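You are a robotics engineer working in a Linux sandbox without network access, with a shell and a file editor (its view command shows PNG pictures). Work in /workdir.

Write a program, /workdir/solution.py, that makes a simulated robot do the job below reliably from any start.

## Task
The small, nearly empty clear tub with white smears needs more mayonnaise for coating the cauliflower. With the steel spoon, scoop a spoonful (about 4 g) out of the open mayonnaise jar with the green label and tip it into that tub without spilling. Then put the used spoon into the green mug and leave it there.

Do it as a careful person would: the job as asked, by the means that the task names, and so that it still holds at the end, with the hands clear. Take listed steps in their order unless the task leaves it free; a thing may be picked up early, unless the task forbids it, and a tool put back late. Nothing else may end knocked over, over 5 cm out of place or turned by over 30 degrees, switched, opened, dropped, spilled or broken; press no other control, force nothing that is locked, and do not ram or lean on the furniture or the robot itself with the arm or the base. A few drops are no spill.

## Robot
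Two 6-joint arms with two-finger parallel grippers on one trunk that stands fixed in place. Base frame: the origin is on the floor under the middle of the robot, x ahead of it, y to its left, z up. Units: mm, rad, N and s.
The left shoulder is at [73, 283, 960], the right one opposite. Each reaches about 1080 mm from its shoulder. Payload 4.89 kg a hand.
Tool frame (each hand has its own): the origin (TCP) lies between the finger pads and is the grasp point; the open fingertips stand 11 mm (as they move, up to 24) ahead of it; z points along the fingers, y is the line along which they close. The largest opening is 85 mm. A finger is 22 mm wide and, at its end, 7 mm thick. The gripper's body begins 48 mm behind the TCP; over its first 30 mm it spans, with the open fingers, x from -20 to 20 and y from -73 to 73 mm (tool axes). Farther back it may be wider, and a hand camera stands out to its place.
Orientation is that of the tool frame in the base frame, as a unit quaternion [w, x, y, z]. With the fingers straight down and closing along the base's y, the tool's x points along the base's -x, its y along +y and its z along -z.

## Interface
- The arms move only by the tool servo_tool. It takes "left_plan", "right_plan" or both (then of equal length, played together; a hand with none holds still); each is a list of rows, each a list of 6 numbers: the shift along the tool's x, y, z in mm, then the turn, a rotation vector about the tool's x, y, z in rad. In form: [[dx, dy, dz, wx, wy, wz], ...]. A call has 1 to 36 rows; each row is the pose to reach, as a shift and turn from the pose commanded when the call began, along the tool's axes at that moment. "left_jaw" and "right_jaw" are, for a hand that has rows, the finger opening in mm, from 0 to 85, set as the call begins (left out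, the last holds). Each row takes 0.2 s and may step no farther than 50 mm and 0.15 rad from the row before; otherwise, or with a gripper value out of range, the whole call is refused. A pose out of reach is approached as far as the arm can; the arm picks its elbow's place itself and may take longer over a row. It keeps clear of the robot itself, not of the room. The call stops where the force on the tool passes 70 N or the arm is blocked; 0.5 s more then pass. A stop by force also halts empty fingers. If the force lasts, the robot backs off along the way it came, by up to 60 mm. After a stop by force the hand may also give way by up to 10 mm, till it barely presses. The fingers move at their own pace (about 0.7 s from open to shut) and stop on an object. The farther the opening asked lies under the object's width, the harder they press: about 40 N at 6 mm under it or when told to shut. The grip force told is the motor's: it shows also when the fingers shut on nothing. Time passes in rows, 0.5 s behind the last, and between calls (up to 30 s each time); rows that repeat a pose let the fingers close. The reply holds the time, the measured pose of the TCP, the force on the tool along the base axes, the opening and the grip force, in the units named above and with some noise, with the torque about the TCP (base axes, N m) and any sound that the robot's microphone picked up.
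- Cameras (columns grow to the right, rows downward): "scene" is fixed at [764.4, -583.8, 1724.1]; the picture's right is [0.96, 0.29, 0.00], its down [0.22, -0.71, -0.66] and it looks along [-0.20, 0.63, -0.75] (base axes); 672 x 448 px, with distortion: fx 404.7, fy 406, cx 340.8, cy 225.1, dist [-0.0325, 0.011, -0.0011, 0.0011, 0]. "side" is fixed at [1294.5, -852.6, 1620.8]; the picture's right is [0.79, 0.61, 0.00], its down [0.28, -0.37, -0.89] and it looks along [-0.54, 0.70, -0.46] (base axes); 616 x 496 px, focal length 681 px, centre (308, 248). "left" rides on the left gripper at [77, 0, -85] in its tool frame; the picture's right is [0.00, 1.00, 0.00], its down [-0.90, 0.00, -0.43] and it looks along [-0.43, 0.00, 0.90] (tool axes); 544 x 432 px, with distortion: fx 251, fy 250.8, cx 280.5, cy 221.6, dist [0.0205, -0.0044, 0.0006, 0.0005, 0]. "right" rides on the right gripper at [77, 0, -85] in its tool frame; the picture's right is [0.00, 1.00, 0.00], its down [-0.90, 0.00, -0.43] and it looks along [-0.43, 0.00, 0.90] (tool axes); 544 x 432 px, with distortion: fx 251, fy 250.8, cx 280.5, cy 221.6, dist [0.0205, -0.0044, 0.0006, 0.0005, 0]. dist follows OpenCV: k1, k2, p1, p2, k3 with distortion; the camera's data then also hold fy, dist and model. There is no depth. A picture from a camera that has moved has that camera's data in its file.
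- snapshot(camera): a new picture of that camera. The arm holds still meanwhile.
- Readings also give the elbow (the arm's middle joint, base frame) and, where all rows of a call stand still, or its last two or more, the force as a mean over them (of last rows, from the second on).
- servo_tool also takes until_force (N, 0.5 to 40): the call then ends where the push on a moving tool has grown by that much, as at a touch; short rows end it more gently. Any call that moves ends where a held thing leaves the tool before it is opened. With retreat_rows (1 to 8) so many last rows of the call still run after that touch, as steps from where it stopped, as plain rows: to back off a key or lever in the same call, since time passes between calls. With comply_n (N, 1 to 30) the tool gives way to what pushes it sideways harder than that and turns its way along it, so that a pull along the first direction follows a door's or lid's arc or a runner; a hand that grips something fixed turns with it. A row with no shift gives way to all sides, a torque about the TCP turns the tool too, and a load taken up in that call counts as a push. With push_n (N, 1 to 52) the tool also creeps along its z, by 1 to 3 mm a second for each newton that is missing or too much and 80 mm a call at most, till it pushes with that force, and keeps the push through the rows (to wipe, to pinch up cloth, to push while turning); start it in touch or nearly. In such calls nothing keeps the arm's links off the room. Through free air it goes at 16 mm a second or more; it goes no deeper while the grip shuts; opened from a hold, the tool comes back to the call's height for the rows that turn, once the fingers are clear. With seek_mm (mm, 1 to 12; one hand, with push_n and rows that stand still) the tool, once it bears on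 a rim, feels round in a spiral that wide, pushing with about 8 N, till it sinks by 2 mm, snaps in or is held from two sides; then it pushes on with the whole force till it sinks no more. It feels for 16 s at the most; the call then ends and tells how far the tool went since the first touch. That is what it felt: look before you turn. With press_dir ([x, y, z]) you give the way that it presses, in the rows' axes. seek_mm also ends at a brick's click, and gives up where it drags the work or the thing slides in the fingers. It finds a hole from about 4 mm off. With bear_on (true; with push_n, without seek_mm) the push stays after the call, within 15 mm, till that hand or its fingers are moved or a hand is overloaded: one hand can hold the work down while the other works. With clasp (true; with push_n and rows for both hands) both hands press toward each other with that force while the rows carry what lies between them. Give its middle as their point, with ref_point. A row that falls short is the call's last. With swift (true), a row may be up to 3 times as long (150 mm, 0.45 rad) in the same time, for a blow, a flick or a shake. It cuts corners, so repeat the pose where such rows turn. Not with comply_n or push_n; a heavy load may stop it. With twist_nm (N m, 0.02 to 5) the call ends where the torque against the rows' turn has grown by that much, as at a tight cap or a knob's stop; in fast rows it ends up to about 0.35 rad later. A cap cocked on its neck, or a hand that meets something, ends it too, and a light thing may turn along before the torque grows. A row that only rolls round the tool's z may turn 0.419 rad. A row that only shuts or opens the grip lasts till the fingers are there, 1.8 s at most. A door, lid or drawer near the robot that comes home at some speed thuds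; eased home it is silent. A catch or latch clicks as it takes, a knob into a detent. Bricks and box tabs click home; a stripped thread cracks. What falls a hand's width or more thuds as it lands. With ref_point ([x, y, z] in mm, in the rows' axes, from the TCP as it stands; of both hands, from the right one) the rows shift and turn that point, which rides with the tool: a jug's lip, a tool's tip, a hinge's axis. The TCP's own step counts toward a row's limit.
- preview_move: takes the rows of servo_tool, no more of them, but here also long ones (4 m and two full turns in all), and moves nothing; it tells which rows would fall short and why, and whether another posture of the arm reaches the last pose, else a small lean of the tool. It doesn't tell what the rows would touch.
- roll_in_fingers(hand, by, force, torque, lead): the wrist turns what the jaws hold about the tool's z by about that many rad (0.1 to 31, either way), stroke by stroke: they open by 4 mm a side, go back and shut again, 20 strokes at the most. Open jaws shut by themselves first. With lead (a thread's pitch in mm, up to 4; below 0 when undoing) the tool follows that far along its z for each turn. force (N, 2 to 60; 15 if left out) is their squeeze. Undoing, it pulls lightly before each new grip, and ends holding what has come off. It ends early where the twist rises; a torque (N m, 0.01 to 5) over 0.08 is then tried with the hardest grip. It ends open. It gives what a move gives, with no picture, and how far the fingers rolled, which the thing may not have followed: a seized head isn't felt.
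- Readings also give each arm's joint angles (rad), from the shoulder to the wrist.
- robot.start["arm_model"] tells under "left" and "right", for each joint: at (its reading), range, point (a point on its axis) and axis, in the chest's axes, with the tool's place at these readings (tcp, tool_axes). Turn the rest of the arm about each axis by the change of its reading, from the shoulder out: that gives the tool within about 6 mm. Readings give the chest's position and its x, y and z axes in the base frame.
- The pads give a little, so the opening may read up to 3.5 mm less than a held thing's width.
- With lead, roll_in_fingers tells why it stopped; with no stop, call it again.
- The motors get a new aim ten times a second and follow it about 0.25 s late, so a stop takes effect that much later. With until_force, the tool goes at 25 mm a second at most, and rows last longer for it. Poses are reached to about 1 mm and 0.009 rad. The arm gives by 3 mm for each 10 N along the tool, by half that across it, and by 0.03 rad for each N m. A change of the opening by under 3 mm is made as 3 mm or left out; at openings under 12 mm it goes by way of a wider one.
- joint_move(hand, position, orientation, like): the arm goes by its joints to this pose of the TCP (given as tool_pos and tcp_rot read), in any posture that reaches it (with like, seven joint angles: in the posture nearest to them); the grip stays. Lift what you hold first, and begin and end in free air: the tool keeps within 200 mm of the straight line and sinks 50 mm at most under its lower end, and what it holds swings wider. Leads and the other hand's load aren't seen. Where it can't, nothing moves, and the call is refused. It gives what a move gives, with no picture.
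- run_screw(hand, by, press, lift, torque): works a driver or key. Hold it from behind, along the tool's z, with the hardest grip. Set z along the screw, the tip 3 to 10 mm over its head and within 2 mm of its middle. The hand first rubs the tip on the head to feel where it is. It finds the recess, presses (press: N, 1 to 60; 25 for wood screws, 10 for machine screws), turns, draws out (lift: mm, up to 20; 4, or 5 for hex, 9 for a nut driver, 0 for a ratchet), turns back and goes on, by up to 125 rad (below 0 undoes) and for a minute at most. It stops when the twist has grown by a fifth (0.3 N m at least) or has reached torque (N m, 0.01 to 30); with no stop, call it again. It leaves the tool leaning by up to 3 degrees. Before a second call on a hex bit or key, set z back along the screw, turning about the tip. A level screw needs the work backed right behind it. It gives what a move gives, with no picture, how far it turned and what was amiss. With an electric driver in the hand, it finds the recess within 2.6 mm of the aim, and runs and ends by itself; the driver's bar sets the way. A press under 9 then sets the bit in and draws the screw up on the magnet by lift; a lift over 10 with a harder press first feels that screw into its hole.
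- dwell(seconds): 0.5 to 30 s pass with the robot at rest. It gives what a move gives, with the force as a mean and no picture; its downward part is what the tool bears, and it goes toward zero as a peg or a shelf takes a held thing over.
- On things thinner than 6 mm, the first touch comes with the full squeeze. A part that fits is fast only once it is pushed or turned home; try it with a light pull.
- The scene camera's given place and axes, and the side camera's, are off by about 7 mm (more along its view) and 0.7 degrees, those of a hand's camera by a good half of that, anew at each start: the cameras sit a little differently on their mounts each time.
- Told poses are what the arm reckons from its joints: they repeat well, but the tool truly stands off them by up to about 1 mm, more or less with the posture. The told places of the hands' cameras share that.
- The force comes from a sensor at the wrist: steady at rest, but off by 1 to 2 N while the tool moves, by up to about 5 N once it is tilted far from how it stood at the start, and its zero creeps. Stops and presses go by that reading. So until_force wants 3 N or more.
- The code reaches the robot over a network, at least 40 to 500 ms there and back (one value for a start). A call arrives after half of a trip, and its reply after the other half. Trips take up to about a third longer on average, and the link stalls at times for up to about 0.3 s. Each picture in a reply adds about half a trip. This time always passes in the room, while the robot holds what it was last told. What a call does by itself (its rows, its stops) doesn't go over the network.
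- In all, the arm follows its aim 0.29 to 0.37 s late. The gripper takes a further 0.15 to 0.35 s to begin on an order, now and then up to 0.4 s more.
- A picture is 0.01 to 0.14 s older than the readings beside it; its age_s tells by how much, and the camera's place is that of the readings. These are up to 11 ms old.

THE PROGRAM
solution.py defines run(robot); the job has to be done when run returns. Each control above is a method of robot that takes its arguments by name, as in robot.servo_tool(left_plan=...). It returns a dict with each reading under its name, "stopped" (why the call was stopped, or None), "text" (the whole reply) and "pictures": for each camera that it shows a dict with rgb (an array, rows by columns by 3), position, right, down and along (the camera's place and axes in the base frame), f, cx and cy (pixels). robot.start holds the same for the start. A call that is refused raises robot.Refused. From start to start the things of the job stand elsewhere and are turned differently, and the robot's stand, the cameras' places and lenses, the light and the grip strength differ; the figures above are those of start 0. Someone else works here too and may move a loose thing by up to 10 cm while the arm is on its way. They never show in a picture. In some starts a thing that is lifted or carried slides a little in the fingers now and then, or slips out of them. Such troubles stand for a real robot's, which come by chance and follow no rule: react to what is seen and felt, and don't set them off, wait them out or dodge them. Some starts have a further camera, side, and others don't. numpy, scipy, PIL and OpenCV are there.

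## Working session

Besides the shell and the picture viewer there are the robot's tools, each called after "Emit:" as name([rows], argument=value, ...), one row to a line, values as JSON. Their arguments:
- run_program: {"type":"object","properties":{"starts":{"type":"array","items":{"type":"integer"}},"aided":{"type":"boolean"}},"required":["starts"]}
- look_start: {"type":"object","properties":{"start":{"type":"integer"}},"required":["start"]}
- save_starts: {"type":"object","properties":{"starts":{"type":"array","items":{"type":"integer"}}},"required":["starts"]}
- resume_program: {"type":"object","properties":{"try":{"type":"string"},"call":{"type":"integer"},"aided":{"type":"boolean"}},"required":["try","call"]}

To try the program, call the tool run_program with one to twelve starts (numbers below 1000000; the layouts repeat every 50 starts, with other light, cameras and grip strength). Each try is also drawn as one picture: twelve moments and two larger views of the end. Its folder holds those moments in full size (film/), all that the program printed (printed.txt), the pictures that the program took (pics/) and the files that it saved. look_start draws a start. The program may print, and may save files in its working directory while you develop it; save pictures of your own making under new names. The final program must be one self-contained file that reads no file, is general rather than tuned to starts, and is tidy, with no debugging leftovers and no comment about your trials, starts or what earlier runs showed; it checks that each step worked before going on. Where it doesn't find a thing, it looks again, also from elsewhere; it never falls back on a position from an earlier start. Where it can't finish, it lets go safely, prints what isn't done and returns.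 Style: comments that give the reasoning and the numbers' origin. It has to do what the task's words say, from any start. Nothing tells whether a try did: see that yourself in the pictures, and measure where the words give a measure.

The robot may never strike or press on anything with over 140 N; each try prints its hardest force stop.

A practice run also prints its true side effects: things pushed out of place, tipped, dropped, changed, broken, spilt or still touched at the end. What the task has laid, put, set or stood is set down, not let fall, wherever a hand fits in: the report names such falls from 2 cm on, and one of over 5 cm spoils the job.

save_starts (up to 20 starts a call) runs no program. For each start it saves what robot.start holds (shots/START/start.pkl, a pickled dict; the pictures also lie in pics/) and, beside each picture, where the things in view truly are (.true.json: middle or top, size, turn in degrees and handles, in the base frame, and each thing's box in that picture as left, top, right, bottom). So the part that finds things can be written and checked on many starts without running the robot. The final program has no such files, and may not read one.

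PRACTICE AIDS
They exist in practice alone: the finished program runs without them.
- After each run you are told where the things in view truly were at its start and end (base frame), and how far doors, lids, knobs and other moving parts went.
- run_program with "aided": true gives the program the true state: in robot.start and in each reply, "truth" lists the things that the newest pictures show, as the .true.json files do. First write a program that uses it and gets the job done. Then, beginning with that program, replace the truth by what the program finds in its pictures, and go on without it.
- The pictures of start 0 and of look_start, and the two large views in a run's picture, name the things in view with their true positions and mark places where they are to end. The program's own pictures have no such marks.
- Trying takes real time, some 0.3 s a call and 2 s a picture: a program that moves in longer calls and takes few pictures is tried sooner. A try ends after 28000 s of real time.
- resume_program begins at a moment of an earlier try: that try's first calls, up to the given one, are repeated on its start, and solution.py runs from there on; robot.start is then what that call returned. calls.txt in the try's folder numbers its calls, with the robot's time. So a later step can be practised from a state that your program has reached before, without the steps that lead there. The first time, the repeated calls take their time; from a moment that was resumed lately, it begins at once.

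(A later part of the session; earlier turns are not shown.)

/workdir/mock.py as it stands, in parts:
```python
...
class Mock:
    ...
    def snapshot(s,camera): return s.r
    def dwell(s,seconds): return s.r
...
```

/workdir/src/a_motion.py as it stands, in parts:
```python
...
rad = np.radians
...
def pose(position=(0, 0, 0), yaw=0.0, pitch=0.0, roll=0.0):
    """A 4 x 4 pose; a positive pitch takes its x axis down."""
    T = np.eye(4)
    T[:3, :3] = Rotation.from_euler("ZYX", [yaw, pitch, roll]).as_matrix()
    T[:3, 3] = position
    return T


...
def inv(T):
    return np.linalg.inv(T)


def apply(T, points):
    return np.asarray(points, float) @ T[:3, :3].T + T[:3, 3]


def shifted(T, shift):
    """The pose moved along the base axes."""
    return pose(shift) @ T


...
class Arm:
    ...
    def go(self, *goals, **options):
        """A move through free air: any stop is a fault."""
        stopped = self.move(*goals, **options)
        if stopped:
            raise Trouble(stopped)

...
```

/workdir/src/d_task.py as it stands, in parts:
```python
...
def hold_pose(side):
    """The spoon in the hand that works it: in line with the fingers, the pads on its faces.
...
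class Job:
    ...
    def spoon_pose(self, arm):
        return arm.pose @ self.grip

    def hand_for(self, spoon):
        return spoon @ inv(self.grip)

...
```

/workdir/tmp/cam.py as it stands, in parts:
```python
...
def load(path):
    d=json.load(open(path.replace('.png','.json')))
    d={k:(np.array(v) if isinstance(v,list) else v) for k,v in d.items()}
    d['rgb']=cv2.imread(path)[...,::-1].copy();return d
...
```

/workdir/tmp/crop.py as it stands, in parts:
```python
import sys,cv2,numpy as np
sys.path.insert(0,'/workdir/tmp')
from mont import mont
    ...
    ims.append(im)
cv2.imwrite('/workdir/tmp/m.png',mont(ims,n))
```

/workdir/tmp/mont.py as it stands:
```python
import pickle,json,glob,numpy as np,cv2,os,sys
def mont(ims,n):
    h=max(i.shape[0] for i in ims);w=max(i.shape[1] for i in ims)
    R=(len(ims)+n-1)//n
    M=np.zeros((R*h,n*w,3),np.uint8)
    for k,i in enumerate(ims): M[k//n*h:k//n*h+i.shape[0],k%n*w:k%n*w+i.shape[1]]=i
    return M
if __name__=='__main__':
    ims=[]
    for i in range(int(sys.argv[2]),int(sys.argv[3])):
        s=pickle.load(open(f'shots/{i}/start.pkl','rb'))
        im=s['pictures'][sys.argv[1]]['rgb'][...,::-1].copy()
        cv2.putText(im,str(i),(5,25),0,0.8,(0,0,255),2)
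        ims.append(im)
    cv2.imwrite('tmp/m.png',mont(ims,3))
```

Emit:
run_program(starts=[1,2,3,4,5,6,7,8], aided=true)

```text
start 1: the program crashed; ended at 112 s after 73 calls; force stops 0; side effects: none; picture: runs/013_start1/film.png
truly, at the start (base frame, mm): spoon middle [750.0, 533.0, 909.0], turned 27.0 degrees; vegan mayonnaise jar middle [679.0, 182.0, 963.0], turned -55.0 degrees; mayonnaise tub middle [716.0, -35.0, 920.0], turned 88.0 degrees; mug middle [660.0, -267.0, 947.0], turned 150.0 degrees
truly, at the end (base frame, mm): spoon middle [666.0, -98.0, 938.0], turned 62.0 degrees; vegan mayonnaise jar middle [679.0, 182.0, 963.0], turned -55.0 degrees; mayonnaise tub middle [713.0, -34.0, 920.0], turned 88.0 degrees; mug middle [660.0, -267.0, 947.0], turned 150.0 degrees; mayonnaise-coated cauliflower slice middle [935.0, 61.0, 908.0], turned -84.0 degrees; crumb tub middle [972.0, -125.0, 926.0], turned -73.0 degrees; narrow cauliflower slice middle [900.0, 218.0, 915.0], turned -82.0 degrees
truly, parts that move: kitchen scale tare button slides from 0 (shut) to 2 (open) mm: -0 at the start, -0 to -0 on the way, -0 at the end; top left drawer unit drawer slides from 0 (shut) to 475 (open) mm: 0 at the start, 0 to 0 on the way, 0 at the end; second left drawer unit drawer slides from 0 (shut) to 475 (open) mm: 0 at the start, 0 to 0 on the way, 0 at the end; cooker oven dial turns from 0 (shut) to 260 (open) degrees: 0 at the start, 0 to 0 on the way, 0 at the end
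11 close [750.0, 533.0, 909.0] 27.0 0 
12 close [750.0, 533.0, 909.0] 27.0 0 
13 pick130 [750.0, 533.0, 909.0] 27.0 0 
14 pick24 [697.0, 467.0, 909.0] 27.0 14 
15 pick130 [697.0, 467.0, 909.0] 27.0 14 
16 pick24 [697.0, 467.0, 909.0] 27.0 14 
pick opening 8.1 2.7000000000000455
17 lifted [697.0, 466.0, 934.0] 24.0 14 err [-0.2 -1.2 -0. ] -14.0 3.0 8.1
meeting [ 700.34048999  400.         1030.        ] [62.02134426 30.          0.        ]
18 shown [703.0, 403.0, 1038.0] 59.0 34 err [-0.5 -0.8 -0.2] -3.8 3.1 8.1
19 shown [703.0, 403.0, 1038.0] 59.0 34 err [-0.5 -0.8 -0.2] -3.8 3.1 8.1
take opening 3.5 [-0.3  4.2  4.2] [-0.4  0.9  0. ]
20 given [702.0, 403.0, 1036.0] 61.0 31 err [ 0.2  0.2 -3.1] -0.9 1.0 3.5
21 given [702.0, 403.0, 1036.0] 61.0 31 err [ 0.2  0.2 -3.1] -0.9 1.0 3.5
22 bare [649.0, 149.0, 1061.0] 46.0 6 err [ 0.1 -3.4 -2.6] -0.8 -1.7 3.5
23 jar [650.0, 149.0, 1061.0] 46.0 6 err [ 0.7 -0.7  0.1] 0.7 -0.0 3.5
24 jar [650.0, 149.0, 1061.0] 46.0 6 err [ 0.7 -0.7  0.1] 0.7 -0.0 3.5
25 jar [657.0, 155.0, 1113.0] 47.0 57 err [-0.4 -3.7  0.4] 0.9 -2.7 3.5
26 jar [657.0, 156.0, 1113.0] 47.0 57 err [-0.1 -2.9  1. ] 0.9 -2.7 3.5
HOVER
27 deep [656.0, 155.0, 1043.0] 47.0 57 err [-0.1 -3.2  0.8] 0.9 -2.7 3.5
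28 loaded [651.0, 148.0, 1063.0] 46.0 5 err [-0.2 -4.9  0.7] 0.2 -2.1 3.5
29 loaded [651.0, 148.0, 1063.0] 46.0 5 err [-0.2 -4.9  0.7] 0.2 -2.1 3.5
30 tub [643.0, -84.0, 1076.0] 33.0 12 err [ 0.2 -5.   0.9] -0.0 -2.4 3.5
31 tub [654.0, -76.0, 1012.0] 34.0 35 err [ 0.2 -4.3  1. ] 0.0 -3.3 3.5
Traceback (most recent call last):
  File "solution.py", line 641, in run
    job.tip_out()
    ~~~~~~~~~~~^^
  File "solution.py", line 599, in tip_out
    right.go(*[self.hand_for(self.over_tub(heading, *s)) for s in path[2:]], step=10, pivot=pivot)
    ~~~~~~~~^^^^^^^^^^^^^^^^^^^^^^^^^^^^^^^^^^^^^^^^^^^^^^^^^^^^^^^^^^^^^^^^^^^^^^^^^^^^^^^^^^^^^^
  File "solution.py", line 212, in go
    stopped = self.move(*goals, **options)
  File "solution.py", line 193, in move
    stopped = self.play([row_to(self.pose, T).tolist() for T in poses[k:k + 36]], **options)
  File "solution.py", line 207, in play
    raise SpoonLost("the spoon slipped out of the %s hand" % self.side)
<run_path>.SpoonLost: the spoon slipped out of the right hand

start 2: the program ran to its end; ended at 179 s after 93 calls; force stops 0; side effects: none; picture: runs/013_start2/film.png
truly, at the start (base frame, mm): spoon middle [692.0, 263.0, 909.0], turned -110.0 degrees; vegan mayonnaise jar middle [817.0, 130.0, 963.0], turned 169.0 degrees; mayonnaise tub middle [749.0, -145.0, 920.0], turned 144.0 degrees; mug middle [778.0, -346.0, 947.0], turned 152.0 degrees
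truly, at the end (base frame, mm): spoon middle [761.0, -364.0, 989.0], turned 18.0 degrees; vegan mayonnaise jar middle [817.0, 130.0, 963.0], turned 169.0 degrees; mayonnaise tub middle [749.0, -145.0, 920.0], turned 144.0 degrees; mug middle [778.0, -346.0, 947.0], turned 152.0 degrees
truly, parts that move: kitchen scale tare button slides from 0 (shut) to 2 (open) mm: -0 at the start, -0 to -0 on the way, -0 at the end; top left drawer unit drawer slides from 0 (shut) to 475 (open) mm: 0 at the start, 0 to 0 on the way, 0 at the end; second left drawer unit drawer slides from 0 (shut) to 475 (open) mm: 0 at the start, 0 to 0 on the way, 0 at the end
11 close [692.0, 263.0, 909.0] -110.0 0 
12 close [692.0, 263.0, 909.0] -110.0 0 
13 pick130 [692.0, 263.0, 909.0] -110.0 0 
14 pick24 [779.0, 268.0, 909.0] -94.0 1 
15 pick130 [779.0, 268.0, 909.0] -94.0 0 
16 pick24 [779.0, 268.0, 909.0] -94.0 0 
pick opening 7.9 2.770770672934532
17 lifted [779.0, 268.0, 934.0] -94.0 1 err [ 0.2  0.4 -0.5] -0.9 0.0 7.9
meeting [ 796.77817682  400.         1030.        ] [38.06385584 20.          0.        ]
18 shown [799.0, 402.0, 1038.0] 38.0 20 err [-0.2 -0.1 -0. ] -0.1 0.1 7.9
19 shown [799.0, 402.0, 1038.0] 38.0 20 err [-0.2 -0.1 -0. ] -0.1 0.1 7.9
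take opening 3.6 [-0.1  0.6  3.2] [-0.1 -0.6 -0.5]
20 given [799.0, 401.0, 1035.0] 38.0 21 err [ 1.1 -1.  -4.6] -1.4 -0.1 3.6
21 given [799.0, 401.0, 1035.0] 38.0 21 err [ 1.1 -1.  -4.6] -1.4 -0.1 3.6
22 bare [783.0, 105.0, 1058.0] 37.0 6 err [ 0.6 -1.2 -2.8] -0.7 -0.8 3.6
23 jar [783.0, 105.0, 1058.0] 37.0 6 err [ 0.  0. -0.] 0.8 0.0 3.6
24 jar [783.0, 105.0, 1058.0] 37.0 6 err [ 0.  0. -0.] 0.8 0.0 3.6
25 jar [790.0, 109.0, 1113.0] 37.0 57 err [ 0.7 -1.5  0.8] 0.8 -1.0 3.6
26 jar [790.0, 108.0, 1113.0] 37.0 57 err [ 0.4 -2.3  0.3] 0.8 -1.0 3.6
HOVER
27 deep [790.0, 108.0, 1043.0] 37.0 57 err [ 0.2 -1.3  0.9] 0.9 -1.0 3.6
28 loaded [782.0, 103.0, 1062.0] 36.0 5 err [-0.4 -1.6  0.4] 0.3 -0.2 3.6
29 loaded [782.0, 103.0, 1062.0] 36.0 5 err [-0.4 -1.6  0.4] 0.3 -0.2 3.6
30 tub [670.0, -184.0, 1077.0] 23.0 11 err [-0.8 -5.7  0.3] 0.8 -1.1 3.6
31 tub [681.0, -178.0, 1011.0] 24.0 35 err [-1.1 -5.9  0.5] 0.0 -2.0 3.6
32 tipped [737.0, -156.0, 1021.0] 29.0 79 err [-0.1 -5.6  0.3] 1.0 -7.1 3.6
33 emptied [672.0, -183.0, 1059.0] 24.0 20 err [-0.4 -6.5  0.7] 0.2 -2.0 3.6
34 emptied [672.0, -183.0, 1059.0] 24.0 20 err [-0.4 -6.5  0.7] 0.2 -2.0 3.6
35 mug [731.0, -366.0, 1105.0] 7.0 44 err [-0.  -5.3  0.6] 1.0 -2.1 3.6
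36 mug [768.0, -364.0, 1110.0] 12.0 71 err [-1.  -7.   0.9] 0.7 -7.4 3.6
stopped in row 7 (right hand): the force on the tool changed by as much as was asked; the commanded pose now lies on the row's line, as far along as the tool got
tip [16.80333314  2.03623079  9.39318114]
37 mugheld [763.0, -363.0, 992.0] 18.0 64 err [-0.4 -5.7 -3.2] -2.1 -12.6 2.9
38 mugdone [761.0, -364.0, 989.0] 18.0 63

start 3: the program crashed; ended at 64 s after 42 calls; force stops 0; side effects: spoon is still touched; picture: runs/013_start3/film.png
truly, at the start (base frame, mm): spoon middle [722.0, 441.0, 909.0], turned 177.0 degrees; vegan mayonnaise jar middle [636.0, 184.0, 963.0], turned -31.0 degrees; mayonnaise tub middle [692.0, -92.0, 920.0], turned 111.0 degrees; mug middle [741.0, -334.0, 947.0], turned -145.0 degrees
truly, at the end (base frame, mm): spoon middle [703.0, 396.0, 1028.0], turned 61.0 degrees; vegan mayonnaise jar middle [636.0, 184.0, 963.0], turned -31.0 degrees; mayonnaise tub middle [692.0, -92.0, 920.0], turned 111.0 degrees; mug middle [741.0, -334.0, 947.0], turned -145.0 degrees; kitchen scale tare button middle [884.0, 505.0, 919.0], slid to -0.0 (shut 0.0, open 2.0); big cauliflower slice middle [897.0, 309.0, 915.0], turned 82.0 degrees; top left drawer unit drawer middle [808.0, 500.0, 780.0], slid to 0.0 (shut 0.0, open 475.0); narrow cauliflower slice middle [900.0, 168.0, 915.0], turned -82.0 degrees; chopping board middle [947.0, 238.0, 903.0], turned -90.0 degrees; broad cauliflower slice middle [995.0, 312.0, 915.0], turned 96.0 degrees; kitchen scale middle [970.0, 560.0, 909.0], turned -90.0 degrees; small cauliflower slice middle [997.0, 175.0, 915.0], turned -100.0 degrees; second left drawer unit drawer middle [808.0, 500.0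, 636.0], slid to 0.0 (shut 0.0, open 475.0)
truly, parts that move: kitchen scale tare button slides from 0 (shut) to 2 (open) mm: -0 at the start, -0 to -0 on the way, -0 at the end; top left drawer unit drawer slides from 0 (shut) to 475 (open) mm: 0 at the start, 0 to 0 on the way, 0 at the end; second left drawer unit drawer slides from 0 (shut) to 475 (open) mm: 0 at the start, 0 to 0 on the way, 0 at the end; cooker oven dial turns from 0 (shut) to 260 (open) degrees: 0 at the start, 0 to 0 on the way, 0 at the end; third left drawer unit drawer slides from 0 (shut) to 475 (open) mm: 0 at the start, 0 to 0 on the way, 0 at the end
11 close [722.0, 441.0, 909.0] 177.0 0 
12 close [722.0, 441.0, 909.0] 177.0 0 
13 pick130 [722.0, 441.0, 909.0] 177.0 0 
14 pick24 [722.0, 441.0, 909.0] 177.0 0 
pick opening 8.1 2.6000000000000227
15 lifted [722.0, 441.0, 934.0] 177.0 1 err [-0.1 -0.2 -0.6] -0.9 -0.0 8.1
meeting [ 704.71810427  400.         1030.        ] [61.83088698 30.          0.        ]
16 shown [704.0, 398.0, 1029.0] 61.0 57 err [ -1.9   0.2 -10.9] -26.7 0.9 8.4
17 shown [704.0, 398.0, 1029.0] 61.0 57 err [ -1.9   0.2 -10.9] -26.7 0.9 8.4
take opening 0.0 [ 0.9 -1.3 -2.3] [ 0.2 -0.5 -1.2]
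Traceback (most recent call last):
  File "solution.py", line 639, in run
    job.hand_over()
    ~~~~~~~~~~~~~^^
  File "solution.py", line 527, in hand_over
    raise Trouble("the right hand missed the handle")
<run_path>.Trouble: the right hand missed the handle

start 4: the program ran to its end; ended at 158 s after 92 calls; force stops 0; side effects: none; picture: runs/013_start4/film.png
truly, at the start (base frame, mm): spoon middle [665.0, 420.0, 909.0], turned -114.0 degrees; vegan mayonnaise jar middle [618.0, 187.0, 963.0], turned 152.0 degrees; mayonnaise tub middle [662.0, -32.0, 920.0], turned -149.0 degrees; mug middle [702.0, -283.0, 947.0], turned -73.0 degrees
truly, at the end (base frame, mm): spoon middle [665.0, -273.0, 988.0], turned 14.0 degrees; vegan mayonnaise jar middle [618.0, 187.0, 963.0], turned 152.0 degrees; mayonnaise tub middle [662.0, -32.0, 920.0], turned -149.0 degrees; mug middle [702.0, -283.0, 947.0], turned -73.0 degrees
truly, parts that move: kitchen scale tare button slides from 0 (shut) to 2 (open) mm: -0 at the start, -0 to -0 on the way, -0 at the end; top left drawer unit drawer slides from 0 (shut) to 475 (open) mm: 0 at the start, 0 to 0 on the way, 0 at the end
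11 close [665.0, 420.0, 909.0] -114.0 0 
12 close [665.0, 420.0, 909.0] -114.0 0 
13 pick130 [665.0, 420.0, 909.0] -114.0 0 
14 pick24 [603.0, 385.0, 909.0] -114.0 14 
15 pick130 [603.0, 385.0, 909.0] -114.0 14 
16 pick24 [603.0, 385.0, 909.0] -114.0 14 
pick opening 8.0 2.5
17 lifted [602.0, 385.0, 935.0] -116.0 14 err [-0.1 -0.7  0.1] -14.0 2.0 8.0
meeting [ 668.86370782  400.         1030.        ] [63.40665607 30.          0.        ]
18 shown [672.0, 401.0, 1038.0] 61.0 34 err [-1.5 -1.2 -0.3] -4.1 2.7 8.0
19 shown [672.0, 401.0, 1038.0] 61.0 34 err [-1.5 -1.2 -0.3] -4.1 2.7 8.0
take opening 3.6 [ 0.8 -2.3  1.4] [-0.5 -0.8 -0.2]
20 given [671.0, 401.0, 1035.0] 63.0 31 err [-0.  -0.2 -3.5] -1.4 0.7 3.6
21 given [671.0, 401.0, 1035.0] 63.0 31 err [-0.  -0.2 -3.5] -1.4 0.7 3.6
22 bare [588.0, 154.0, 1061.0] 47.0 7 err [-0.7 -0.6 -2.5] -1.7 0.4 3.6
23 jar [588.0, 155.0, 1061.0] 47.0 7 err [0.7 0.7 0.1] -0.2 0.0 3.6
24 jar [588.0, 154.0, 1061.0] 47.0 7 err [-0. -0. -0.] -0.2 0.0 3.6
25 jar [594.0, 161.0, 1113.0] 48.0 58 err [-0.2  0.   0.3] 0.3 -0.3 3.6
26 jar [595.0, 161.0, 1113.0] 48.0 58 err [ 0.1 -0.7  0.8] 0.3 -0.3 3.6
HOVER
27 deep [595.0, 162.0, 1043.0] 48.0 57 err [-0.1  0.3  1.3] 0.8 -0.4 3.6
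28 loaded [589.0, 155.0, 1063.0] 47.0 5 err [ 0.2 -0.2  0.5] 0.1 -0.0 3.6
29 loaded [588.0, 155.0, 1063.0] 47.0 5 err [-0.5  0.5  0.4] 0.1 -0.0 3.6
30 tub [588.0, -79.0, 1077.0] 33.0 11 err [-0.   0.9  0.5] 0.6 -0.2 3.6
31 tub [599.0, -72.0, 1011.0] 33.0 35 err [-0.3  0.5  0.6] 0.4 -0.1 3.6
32 tipped [649.0, -40.0, 1020.0] 34.0 79 err [0.2 0.1 0.2] 0.9 -0.8 3.6
33 emptied [590.0, -78.0, 1059.0] 33.0 20 err [-0.1 -0.   0.4] 0.2 -0.2 3.6
34 emptied [590.0, -78.0, 1059.0] 33.0 20 err [-0.1 -0.   0.4] 0.2 -0.2 3.6
35 mug [635.0, -281.0, 1105.0] 13.0 44 err [ 0.5 -0.6  0.7] 0.8 0.4 3.6
36 mug [670.0, -271.0, 1108.0] 14.0 71 err [0.6 0.6 0.7] 1.0 -0.7 3.6
stopped in row 7 (right hand): the force on the tool changed by as much as was asked; the commanded pose now lies on the row's line, as far along as the tool got
tip [18.47567285  4.58174071  6.99643307]
37 mugheld [667.0, -272.0, 991.0] 14.0 62 err [-0.3  0.1  0.5] 0.4 0.4 3.6
38 mugdone [665.0, -273.0, 988.0] 14.0 60

start 5: the program ran to its end; ended at 173 s after 87 calls; force stops 0; side effects: none; picture: runs/013_start5/film.png
truly, at the start (base frame, mm): spoon middle [723.0, 278.0, 909.0], turned -180.0 degrees; vegan mayonnaise jar middle [716.0, 49.0, 963.0], turned -54.0 degrees; mayonnaise tub middle [639.0, -162.0, 920.0], turned -174.0 degrees; mug middle [638.0, -404.0, 947.0], turned -39.0 degrees
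truly, at the end (base frame, mm): spoon middle [591.0, -393.0, 988.0], turned 3.0 degrees; vegan mayonnaise jar middle [716.0, 49.0, 963.0], turned -54.0 degrees; mayonnaise tub middle [639.0, -162.0, 920.0], turned -174.0 degrees; mug middle [638.0, -404.0, 947.0], turned -39.0 degrees
truly, parts that move: kitchen scale tare button slides from 0 (shut) to 2 (open) mm: -0 at the start, -0 to -0 on the way, -0 at the end; top left drawer unit drawer slides from 0 (shut) to 475 (open) mm: 0 at the start, 0 to 0 on the way, 0 at the end; second left drawer unit drawer slides from 0 (shut) to 475 (open) mm: 0 at the start, 0 to 0 on the way, 0 at the end
11 close [723.0, 278.0, 909.0] -180.0 0 
12 close [723.0, 278.0, 909.0] -180.0 0 
13 pick130 [723.0, 278.0, 909.0] -180.0 0 
14 pick24 [723.0, 278.0, 909.0] -180.0 0 
pick opening 8.2 2.6000000000000227
15 lifted [723.0, 278.0, 934.0] -180.0 1 err [-0.4 -0.  -0.1] -0.9 360.0 8.2
meeting [ 669.54093324  300.         1030.        ] [59.74855001 30.          0.        ]
16 shown [671.0, 304.0, 1038.0] 61.0 30 err [-0.9  0.6 -0.4] 0.3 -0.9 8.2
17 shown [671.0, 304.0, 1038.0] 61.0 30 err [-0.9  0.6 -0.4] 0.3 -0.9 8.2
take opening 3.7 [3.5 0.4 2.1] [-0.3  0.6 -1.6]
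18 given [671.0, 303.0, 1036.0] 61.0 32 err [-0.9 -0.4 -3.3] -2.1 -0.7 3.7
19 given [671.0, 303.0, 1036.0] 61.0 32 err [-0.9 -0.4 -3.3] -2.1 -0.7 3.7
20 bare [679.0, 23.0, 1060.0] 36.0 7 err [-0.9  0.1 -2.9] -1.8 -0.7 3.7
21 jar [679.0, 23.0, 1060.0] 36.0 7 err [0. 0. 0.] -0.3 0.0 3.7
22 jar [680.0, 23.0, 1060.0] 36.0 7 err [ 0.8 -0.6  0.1] -0.3 0.0 3.7
23 jar [688.0, 29.0, 1113.0] 35.0 57 err [0.6 0.1 1.3] 0.9 0.2 3.7
24 jar [688.0, 29.0, 1113.0] 35.0 57 err [0.6 0.1 1.3] 0.9 0.2 3.7
HOVER
25 deep [687.0, 29.0, 1042.0] 35.0 58 err [ 0.4 -0.2  0.2] 0.3 0.9 3.7
26 loaded [682.0, 24.0, 1063.0] 35.0 5 err [ 0.7 -0.2  0.9] -0.1 0.4 3.7
27 loaded [682.0, 24.0, 1063.0] 35.0 5 err [ 0.7 -0.2  0.9] -0.1 0.4 3.7
28 tub [551.0, -153.0, 1077.0] -6.0 12 err [ 0.  -0.2  0.5] -0.0 0.3 3.7
29 tub [566.0, -155.0, 1011.0] -6.0 35 err [ 0.3 -0.5  0.8] -0.1 -0.0 3.7
30 tipped [625.0, -161.0, 1021.0] -9.0 79 err [-0.   0.8  1. ] 0.7 1.3 3.7
31 emptied [555.0, -152.0, 1059.0] -6.0 20 err [0.6 0.5 0.4] 0.1 0.5 3.7
32 emptied [555.0, -152.0, 1059.0] -6.0 20 err [0.6 0.5 0.4] 0.1 0.5 3.7
33 mug [559.0, -396.0, 1105.0] 2.0 44 err [ 0.3 -0.4  1.5] 0.9 0.4 3.7
34 mug [597.0, -393.0, 1108.0] 2.0 71 err [0.7 0.2 0.7] 1.1 1.4 3.7
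stopped in row 7 (right hand): the force on the tool changed by as much as was asked; the commanded pose now lies on the row's line, as far along as the tool got
tip [17.91196226  0.11280405  7.04413866]
35 mugheld [594.0, -393.0, 991.0] 2.0 62 err [0.2 0.1 1.1] 0.2 1.2 3.7
36 mugdone [591.0, -393.0, 988.0] 3.0 60

start 6: the program ran to its end; ended at 141 s after 87 calls; force stops 0; side effects: none; picture: runs/013_start6/film.png
truly, at the start (base frame, mm): spoon middle [712.0, 533.0, 909.0], turned 165.0 degrees; vegan mayonnaise jar middle [669.0, 114.0, 963.0], turned 0.0 degrees; mayonnaise tub middle [737.0, -27.0, 920.0], turned 84.0 degrees; mug middle [750.0, -209.0, 947.0], turned 144.0 degrees
truly, at the end (base frame, mm): spoon middle [733.0, -228.0, 987.0], turned 16.0 degrees; vegan mayonnaise jar middle [669.0, 114.0, 963.0], turned 0.0 degrees; mayonnaise tub middle [737.0, -27.0, 920.0], turned 84.0 degrees; mug middle [750.0, -209.0, 947.0], turned 144.0 degrees
truly, parts that move: kitchen scale tare button slides from 0 (shut) to 2 (open) mm: -0 at the start, -0 to -0 on the way, -0 at the end; top left drawer unit drawer slides from 0 (shut) to 475 (open) mm: 0 at the start, 0 to 0 on the way, 0 at the end; cooker oven dial turns from 0 (shut) to 260 (open) degrees: 0 at the start, 0 to 0 on the way, 0 at the end; second left drawer unit drawer slides from 0 (shut) to 475 (open) mm: 0 at the start, 0 to 0 on the way, 0 at the end; third left drawer unit drawer slides from 0 (shut) to 475 (open) mm: 0 at the start, 0 to 0 on the way, 0 at the end
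11 close [712.0, 533.0, 909.0] 165.0 0 
12 close [712.0, 533.0, 909.0] 165.0 0 
13 pick130 [712.0, 533.0, 909.0] 165.0 0 
14 pick24 [712.0, 533.0, 909.0] 165.0 0 
pick opening 7.9 3.0
15 lifted [712.0, 533.0, 934.0] 165.0 0 err [ 0.  -0.6  0. ] 0.0 0.0 7.9
meeting [ 733.6556048  350.        1030.       ] [58.82542718 30.          0.        ]
16 shown [735.0, 353.0, 1037.0] 58.0 30 err [-0.3 -0.2 -0.5] -0.2 0.6 7.9
17 shown [735.0, 353.0, 1037.0] 58.0 30 err [-0.3 -0.2 -0.5] -0.2 0.6 7.9
take opening 3.6 [-0.1  0.6  3.3] [-1.   0.5 -1.9]
18 given [735.0, 352.0, 1035.0] 59.0 31 err [-0.  -0.9 -3.4] -1.3 -0.5 3.6
19 given [735.0, 352.0, 1035.0] 59.0 31 err [-0.  -0.9 -3.4] -1.3 -0.5 3.6
20 bare [637.0, 85.0, 1060.0] 42.0 6 err [ 0.6 -1.2 -2.8] -0.7 -0.4 3.6
21 jar [636.0, 86.0, 1060.0] 42.0 6 err [-0.1  1.4 -0. ] 0.8 -0.0 3.6
22 jar [636.0, 86.0, 1060.0] 42.0 6 err [-0.1  1.4 -0. ] 0.8 -0.0 3.6
23 jar [642.0, 90.0, 1114.0] 40.0 57 err [-0.7  0.8 -0.1] 0.9 1.0 3.6
24 jar [642.0, 90.0, 1114.0] 40.0 57 err [-0.7  0.8 -0.1] 0.9 1.0 3.6
HOVER
25 deep [642.0, 91.0, 1043.0] 40.0 57 err [-0.7  0.5  0.9] 0.9 1.0 3.6
26 loaded [636.0, 86.0, 1063.0] 41.0 5 err [-0.1  0.4  0.9] 0.3 0.2 3.6
27 loaded [636.0, 86.0, 1063.0] 41.0 5 err [-0.1  0.4  0.9] 0.3 0.2 3.6
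28 tub [660.0, -70.0, 1077.0] 30.0 11 err [-0.9  1.3  1.1] 0.6 0.3 3.6
29 tub [673.0, -64.0, 1012.0] 30.0 34 err [-0.8  0.6  1.1] 1.0 0.2 3.6
30 tipped [723.0, -35.0, 1021.0] 28.0 79 err [-0.1  0.4  0.5] 1.3 1.8 3.6
31 emptied [663.0, -69.0, 1059.0] 29.0 19 err [-0.1  0.3  0. ] 0.6 0.8 3.6
32 emptied [663.0, -69.0, 1059.0] 29.0 19 err [-0.1  0.3  0. ] 0.6 0.8 3.6
33 mug [703.0, -236.0, 1104.0] 16.0 44 err [-0.2  1.5  0.2] 1.2 0.3 3.6
34 mug [739.0, -226.0, 1109.0] 14.0 71 err [0.3 1.1 0.9] 0.9 1.2 3.6
stopped in row 7 (right hand): the force on the tool changed by as much as was asked; the commanded pose now lies on the row's line, as far along as the tool got
tip [17.42527767  4.11777088  6.064542  ]
35 mugheld [736.0, -227.0, 991.0] 15.0 62 err [-0.6  0.9  0.8] 0.3 1.0 3.6
36 mugdone [733.0, -228.0, 987.0] 16.0 60

start 7: the program ran to its end; ended at 133 s after 87 calls; force stops 0; side effects: none; picture: runs/013_start7/film.png
truly, at the start (base frame, mm): spoon middle [631.0, 445.0, 909.0], turned 97.0 degrees; vegan mayonnaise jar middle [661.0, 238.0, 963.0], turned -132.0 degrees; mayonnaise tub middle [651.0, -16.0, 920.0], turned 98.0 degrees; mug middle [678.0, -223.0, 947.0], turned -94.0 degrees
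truly, at the end (base frame, mm): spoon middle [648.0, -216.0, 988.0], turned 21.0 degrees; vegan mayonnaise jar middle [661.0, 238.0, 963.0], turned -132.0 degrees; mayonnaise tub middle [651.0, -16.0, 920.0], turned 98.0 degrees; mug middle [678.0, -223.0, 947.0], turned -94.0 degrees
truly, parts that move: kitchen scale tare button slides from 0 (shut) to 2 (open) mm: -0 at the start, -0 to -0 on the way, -0 at the end; top left drawer unit drawer slides from 0 (shut) to 475 (open) mm: 0 at the start, 0 to 0 on the way, 0 at the end; second left drawer unit drawer slides from 0 (shut) to 475 (open) mm: 0 at the start, 0 to 0 on the way, 0 at the end
11 close [631.0, 445.0, 909.0] 97.0 0 
12 close [631.0, 445.0, 909.0] 97.0 0 
13 pick130 [631.0, 445.0, 909.0] 97.0 0 
14 pick24 [631.0, 445.0, 909.0] 97.0 0 
pick opening 8.0 3.0
15 lifted [630.0, 445.0, 934.0] 96.0 0 err [0.4 0.6 0. ] 0.1 1.0 8.0
meeting [ 673.76349825  450.         1030.        ] [44.79668188 40.          0.        ]
16 shown [678.0, 455.0, 1037.0] 45.0 40 err [ 0.3  0.3 -0.2] -0.0 0.3 8.0
17 shown [678.0, 455.0, 1037.0] 45.0 40 err [ 0.3  0.3 -0.2] -0.0 0.3 8.0
take opening 3.6 [ 0.1 -1.6  1. ] [ 0.3  0.6 -0.5]
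18 given [677.0, 454.0, 1035.0] 45.0 41 err [ 0.   0.4 -2.9] -1.1 0.1 3.6
19 given [677.0, 454.0, 1035.0] 45.0 41 err [ 0.   0.4 -2.9] -1.1 0.1 3.6
20 bare [630.0, 206.0, 1061.0] 47.0 6 err [-0.4  0.7 -1.7] -0.7 0.6 3.6
21 jar [631.0, 205.0, 1060.0] 47.0 6 err [ 0.1 -1.4 -1. ] 0.8 0.0 3.6
22 jar [631.0, 205.0, 1060.0] 47.0 6 err [ 0.1 -1.4 -1. ] 0.8 0.0 3.6
23 jar [638.0, 211.0, 1113.0] 49.0 57 err [ 0.2 -0.6  0.1] 1.0 -1.2 3.6
24 jar [638.0, 211.0, 1113.0] 49.0 57 err [ 0.2 -0.6  0.1] 1.0 -1.2 3.6
HOVER
25 deep [637.0, 212.0, 1042.0] 49.0 57 err [ 0.2 -0.3 -0.1] 0.9 -1.2 3.6
26 loaded [632.0, 205.0, 1062.0] 48.0 5 err [-0.5 -0.6 -0.6] 0.1 -0.5 3.6
27 loaded [632.0, 205.0, 1062.0] 48.0 5 err [-0.5 -0.6 -0.6] 0.1 -0.5 3.6
28 tub [579.0, -66.0, 1075.0] 35.0 11 err [ 0.7 -1.  -0.7] 0.7 -0.4 3.6
29 tub [590.0, -59.0, 1010.0] 34.0 34 err [ 0.7 -0.1 -0.7] 1.1 -0.1 3.6
30 tipped [639.0, -25.0, 1019.0] 35.0 79 err [ 0.7 -1.4 -0.8] 0.7 -1.0 3.6
31 emptied [581.0, -65.0, 1058.0] 35.0 20 err [ 0.7 -0.8 -0.8] 0.4 -0.7 3.6
32 emptied [581.0, -65.0, 1058.0] 35.0 20 err [ 0.7 -0.8 -0.8] 0.4 -0.7 3.6
33 mug [618.0, -227.0, 1103.0] 20.0 44 err [ 0.2 -0.7  0.1] 1.1 -0.7 3.6
34 mug [654.0, -214.0, 1109.0] 21.0 71 err [ 0.5 -1.2  0.4] 0.9 -1.5 3.6
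stopped in row 7 (right hand): the force on the tool changed by as much as was asked; the commanded pose now lies on the row's line, as far along as the tool got
tip [18.37018023  5.43184993  7.49329634]
35 mugheld [650.0, -215.0, 991.0] 21.0 62 err [ 0.4 -0.6 -0.2] 0.6 -1.2 3.6
36 mugdone [648.0, -216.0, 988.0] 21.0 61

start 8: the program ran to its end; ended at 180 s after 92 calls; force stops 0; side effects: none; picture: runs/013_start8/film.png
truly, at the start (base frame, mm): spoon middle [655.0, 346.0, 909.0], turned 138.0 degrees; vegan mayonnaise jar middle [704.0, 59.0, 963.0], turned 159.0 degrees; mayonnaise tub middle [689.0, -163.0, 920.0], turned 167.0 degrees; mug middle [656.0, -364.0, 947.0], turned -177.0 degrees
truly, at the end (base frame, mm): spoon middle [643.0, -375.0, 988.0], turned 14.0 degrees; vegan mayonnaise jar middle [704.0, 59.0, 963.0], turned 159.0 degrees; mayonnaise tub middle [689.0, -163.0, 920.0], turned 167.0 degrees; mug middle [656.0, -364.0, 947.0], turned -177.0 degrees
truly, parts that move: kitchen scale tare button slides from 0 (shut) to 2 (open) mm: -0 at the start, -0 to -0 on the way, -0 at the end; top left drawer unit drawer slides from 0 (shut) to 475 (open) mm: 0 at the start, 0 to 0 on the way, 0 at the end; second left drawer unit drawer slides from 0 (shut) to 475 (open) mm: 0 at the start, 0 to 0 on the way, 0 at the end
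11 close [655.0, 346.0, 909.0] 138.0 0 
12 close [655.0, 346.0, 909.0] 138.0 0 
13 pick130 [655.0, 346.0, 909.0] 138.0 0 
14 pick24 [711.0, 355.0, 909.0] 127.0 17 
15 pick130 [711.0, 355.0, 909.0] 127.0 17 
16 pick24 [711.0, 355.0, 909.0] 127.0 17 
pick opening 8.0 2.6000000000000227
17 lifted [711.0, 354.0, 934.0] 128.0 12 err [-0.7  0.6  0.1] -11.8 -1.0 8.0
meeting [ 699.15821546  350.         1030.        ] [ 6.03091679e+01  3.00000000e+01 -6.36110936e-15]
18 shown [700.0, 354.0, 1038.0] 62.0 33 err [ 0.2  0.8 -0.4] -3.1 -1.9 8.0
19 shown [700.0, 354.0, 1038.0] 62.0 33 err [ 0.2  0.8 -0.4] -3.1 -1.9 8.0
take opening 3.6 [-2.7  6.7  1.2] [ 0.9  0.5 -0.5]
20 given [700.0, 352.0, 1034.0] 60.0 31 err [ 1.4 -0.4 -6. ] -1.3 0.0 3.6
21 given [700.0, 352.0, 1034.0] 60.0 31 err [ 1.4 -0.4 -6. ] -1.3 0.0 3.6
22 bare [670.0, 33.0, 1058.0] 36.0 6 err [ 1.  -0.1 -3.5] -0.5 0.6 3.6
23 jar [670.0, 33.0, 1058.0] 36.0 6 err [ 0.  0. -0.] 1.0 0.0 3.6
24 jar [670.0, 33.0, 1058.0] 36.0 6 err [ 0.  0. -0.] 1.0 0.0 3.6
25 jar [676.0, 38.0, 1114.0] 37.0 57 err [-0.1  0.2  1. ] 0.8 -0.4 3.6
26 jar [676.0, 38.0, 1114.0] 37.0 57 err [-0.1  0.2  1. ] 0.8 -0.4 3.6
HOVER
27 deep [676.0, 39.0, 1042.0] 38.0 57 err [1.1 0.1 1.1] 1.2 -1.3 3.6
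28 loaded [669.0, 33.0, 1063.0] 37.0 4 err [-0.7  0.1  0.6] 0.6 -0.2 3.6
29 loaded [669.0, 33.0, 1063.0] 37.0 4 err [-0.7  0.1  0.6] 0.6 -0.2 3.6
30 tub [601.0, -175.0, 1077.0] 7.0 11 err [-0.5  0.3  0.4] 1.2 -0.1 3.6
31 tub [616.0, -171.0, 1011.0] 8.0 34 err [0.9 0.1 0.9] 1.0 -0.7 3.6
32 tipped [675.0, -168.0, 1020.0] 15.0 79 err [ 0.6 -2.7  0.8] 0.8 -8.2 3.6
33 emptied [606.0, -180.0, 1059.0] 11.0 20 err [ 0.2 -6.6  0.7] 0.3 -3.4 3.6
34 emptied [606.0, -180.0, 1059.0] 11.0 20 err [ 0.2 -6.6  0.7] 0.3 -3.4 3.6
35 mug [611.0, -378.0, 1106.0] 11.0 44 err [ 0.5 -9.3  0.8] 0.6 -5.9 3.6
36 mug [649.0, -375.0, 1107.0] 18.0 72 err [ 1.4 -9.2  1.8] 0.3 -13.0 3.6
stopped in row 7 (right hand): the force on the tool changed by as much as was asked; the commanded pose now lies on the row's line, as far along as the tool got
tip [19.3170802   1.93418152  6.93686445]
37 mugheld [646.0, -375.0, 991.0] 13.0 62 err [-0.  -9.3  1.1] 0.5 -8.1 3.6
38 mugdone [643.0, -375.0, 988.0] 14.0 62
```

```bash
cd /workdir && cat > tmp/vw.py <<'E'
import sys,pickle,cv2,numpy as np,glob
sys.path.insert(0,'/workdir/tmp')
from mont import mont
# vw.py NCOLS SCALE x0,y0,x1,y1 pkls...
n=int(sys.argv[1]);sc=float(sys.argv[2]);b=[int(v) for v in sys.argv[3].split(',')];ims=[]
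for f in sys.argv[4:]:
    im=pickle.load(open(f,'rb'))['pic']['rgb'][b[1]:b[3],b[0]:b[2],::-1]
    im=cv2.resize(im,None,fx=sc,fy=sc,interpolation=cv2.INTER_CUBIC if sc>1 else cv2.INTER_AREA)
    cv2.putText(im,f.replace('runs/','').replace('.pkl','').replace('start',''),(5,15),0,0.5,(0,0,255),1)
    ims.append(im)
cv2.imwrite('/workdir/tmp/m.png',mont(ims,n))
E
python3 tmp/vw.py 3 1.0 0,0,544,432 runs/013_start8/v2[28]*left* runs/013_start8/v33*left* runs/013_start1/v2[028]*left*  runs/013_start2/v2[28]*left* runs/013_start2/v33*left*
```

```text
(no output)
```

View /workdir/tmp/m.png

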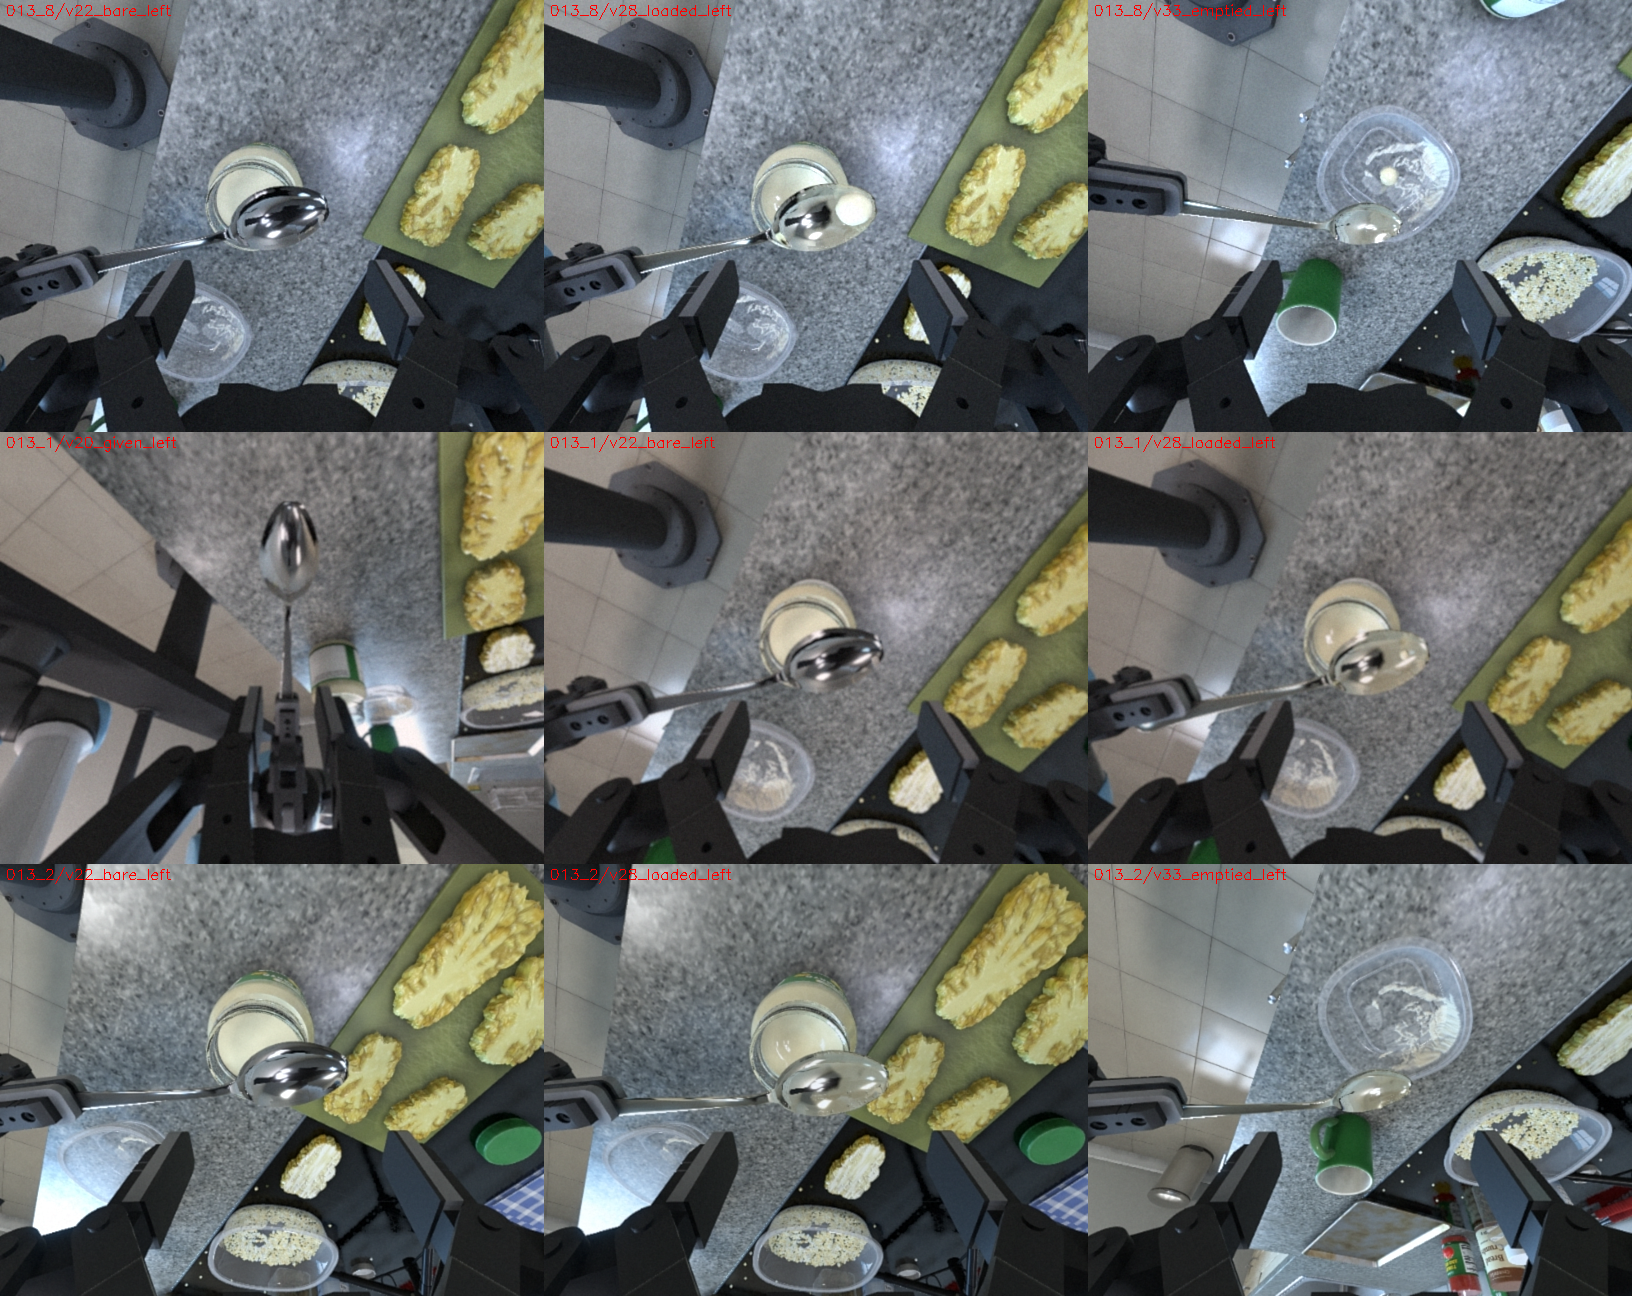

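```bash
cd /workdir && cat -n runs/013_start8/calls.txt | sed -n 40,62p | awk '{printf "%s %s %s; ",$2,$3,$5}'; cat > x2.py <<'E'

def rel(job,arm,r,tag):
    t=[t for t in r['truth'] if t['name']=='spoon']
    if not t: print(tag,'no spoon');return
    t=t[0];S=job.spoon_pose(arm)
    print(tag,'%.1f'%r['clock'],np.round(inv(S)[:3,:3]@(t['centre']-apply(S,(0,0,9))),1),'dyaw %.1f'%(t['yaw']-np.degrees(np.arctan2(S[1,0],S[0,0]))),'dtilt %.1f'%(t['tilt']-np.degrees(np.arccos(S[2,2]))),r[arm.side+'_opening'],r[arm.side+'_grasp_force'])
def run(robot):
    job=Job(robot);L,R=job.left,job.right
    job.grip=hold_pose(-1);R.holding=True
    robot.snapshot(camera='right')
    for k in range(10): rel(job,R,robot.dwell(seconds=4),'still')
    L.go(shifted(L.pose,(0,150,100)))
    S0=job.spoon_pose(R)
    for k in range(8):
        R.go(job.hand_for(shifted(S0,(0,0,60))@pose(pitch=rad(30))),step=25)
        rel(job,R,robot.dwell(seconds=0.5),'up')
        R.go(job.hand_for(S0),step=25)
        rel(job,R,robot.dwell(seconds=0.5),'down')
E
cat src/a_motion.py src/b_spoon.py src/c_truth.py src/d_task.py x2.py > solution.py
```

```text
40 65.2 snapshot; 41 69.1 servo_tool; 42 74.8 servo_tool; 43 75.2 snapshot; 44 75.9 snapshot; 45 78.5 servo_tool; 46 80.5 servo_tool; 47 83.2 servo_tool; 48 85.6 servo_tool; 49 87.4 servo_tool; 50 87.9 snapshot; 51 88.6 snapshot; 52 93.5 servo_tool; 53 97.5 servo_tool; 54 101.8 servo_tool; 55 102.2 snapshot; 56 105.0 servo_tool; 57 105.4 snapshot; 58 106.1 snapshot; 59 109.2 servo_tool; 60 109.6 snapshot; 61 110.3 snapshot; 62 113.3 servo_tool; 
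```

Emit:
resume_program(try="runs/013_start8", call=58, aided=true)

```text
start 8: the program ran to its end; ended at 218 s after 44 calls; force stops 0; side effects: spoon is still touched; picture: runs/014_start8/film.png
truly, at the start (base frame, mm): spoon middle [655.0, 346.0, 909.0], turned 138.0 degrees; vegan mayonnaise jar middle [704.0, 59.0, 963.0], turned 159.0 degrees; mayonnaise tub middle [689.0, -163.0, 920.0], turned 167.0 degrees; mug middle [656.0, -364.0, 947.0], turned -177.0 degrees
truly, at the end (base frame, mm): spoon middle [674.0, 26.0, 1054.0], turned 43.0 degrees; vegan mayonnaise jar middle [704.0, 59.0, 963.0], turned 159.0 degrees; mayonnaise tub middle [689.0, -163.0, 920.0], turned 167.0 degrees; mug middle [656.0, -364.0, 947.0], turned -177.0 degrees; narrow cauliflower slice middle [900.0, 118.0, 915.0], turned -82.0 degrees; mayonnaise-coated cauliflower slice middle [935.0, -39.0, 908.0], turned -84.0 degrees; big cauliflower slice middle [897.0, 260.0, 915.0], turned 82.0 degrees; chopping board middle [947.0, 188.0, 903.0], turned -90.0 degrees; kitchen scale tare button middle [884.0, 455.0, 919.0], slid to -0.0 (shut 0.0, open 2.0); small cauliflower slice middle [997.0, 125.0, 915.0], turned -100.0 degrees; broad cauliflower slice middle [995.0, 262.0, 915.0], turned 96.0 degrees; crumb tub middle [972.0, -225.0, 926.0], turned -73.0 degrees
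truly, parts that move: kitchen scale tare button slides from 0 (shut) to 2 (open) mm: -0 at the start, -0 to -0 on the way, -0 at the end; top left drawer unit drawer slides from 0 (shut) to 475 (open) mm: 0 at the start, 0 to 0 on the way, 0 at the end; second left drawer unit drawer slides from 0 (shut) to 475 (open) mm: 0 at the start, 0 to 0 on the way, 0 at the end
still 111.9 [ 0.9  0.1 -3. ] dyaw -0.6 dtilt 0.4 3.6 37.2
still 116.8 [ 0.9  0.1 -3. ] dyaw -0.6 dtilt 0.4 3.6 38.0
still 121.8 [ 0.9  0.1 -3. ] dyaw -0.6 dtilt 0.4 3.6 37.5
still 126.7 [ 0.9  0.1 -3. ] dyaw -0.6 dtilt 0.4 3.6 37.5
still 131.7 [ 0.9  0.1 -3. ] dyaw -0.6 dtilt 0.4 3.6 37.4
still 136.6 [ 0.9  0.1 -3. ] dyaw -0.6 dtilt 0.4 3.6 37.5
still 141.6 [ 0.9  0.1 -3. ] dyaw -0.6 dtilt 0.4 3.6 37.4
still 146.5 [ 0.9  0.1 -3. ] dyaw -0.6 dtilt 0.4 3.6 37.4
still 151.4 [ 0.9  0.1 -3. ] dyaw -0.6 dtilt 0.4 3.6 37.9
still 156.3 [ 0.9  0.1 -3. ] dyaw -0.6 dtilt 0.4 3.6 37.8
up 162.1 [ 1.1 -0.4 -2.3] dyaw -0.7 dtilt 0.5 3.6 37.8
down 165.7 [ 1.5 -0.3 -3.1] dyaw -0.6 dtilt 0.8 3.6 37.3
up 169.4 [ 0.4 -0.4 -2.6] dyaw -0.5 dtilt 0.0 3.6 37.5
down 173.1 [ 1.2 -0.2 -3.1] dyaw -0.2 dtilt 0.8 3.6 37.7
up 176.9 [ 1.4  0.  -2.5] dyaw -0.8 dtilt 0.2 3.6 37.6
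down 180.5 [ 1.2 -0.3 -3.4] dyaw -0.3 dtilt 0.6 3.6 37.8
up 184.2 [ 0.1 -2.7 -2.4] dyaw 0.4 dtilt 0.3 3.6 37.7
down 187.9 [ 0.5 -7.1 -3.4] dyaw 1.7 dtilt 1.6 3.6 37.2
up 191.6 [ 0.3 -9.4 -4. ] dyaw 5.0 dtilt 1.3 3.2 36.8
down 195.3 [  0.4 -10.5  -3.7] dyaw 3.5 dtilt 1.5 3.2 37.2
up 198.9 [  0.7 -10.3  -2.7] dyaw 4.4 dtilt 1.3 3.2 36.8
down 202.6 [  0.6 -10.1  -3.9] dyaw 4.1 dtilt 2.5 3.2 37.0
up 206.3 [ 1.1 -9.7 -3. ] dyaw 4.6 dtilt 1.2 3.2 37.9
down 209.9 [ 0.4 -9.6 -3.6] dyaw 3.6 dtilt 2.3 3.2 37.1
up 213.6 [ 1.  -7.9 -6.4] dyaw 7.4 dtilt 3.6 2.8 35.9
down 217.3 [ 0.7 -8.1 -7. ] dyaw 6.6 dtilt 4.3 2.8 35.9
```

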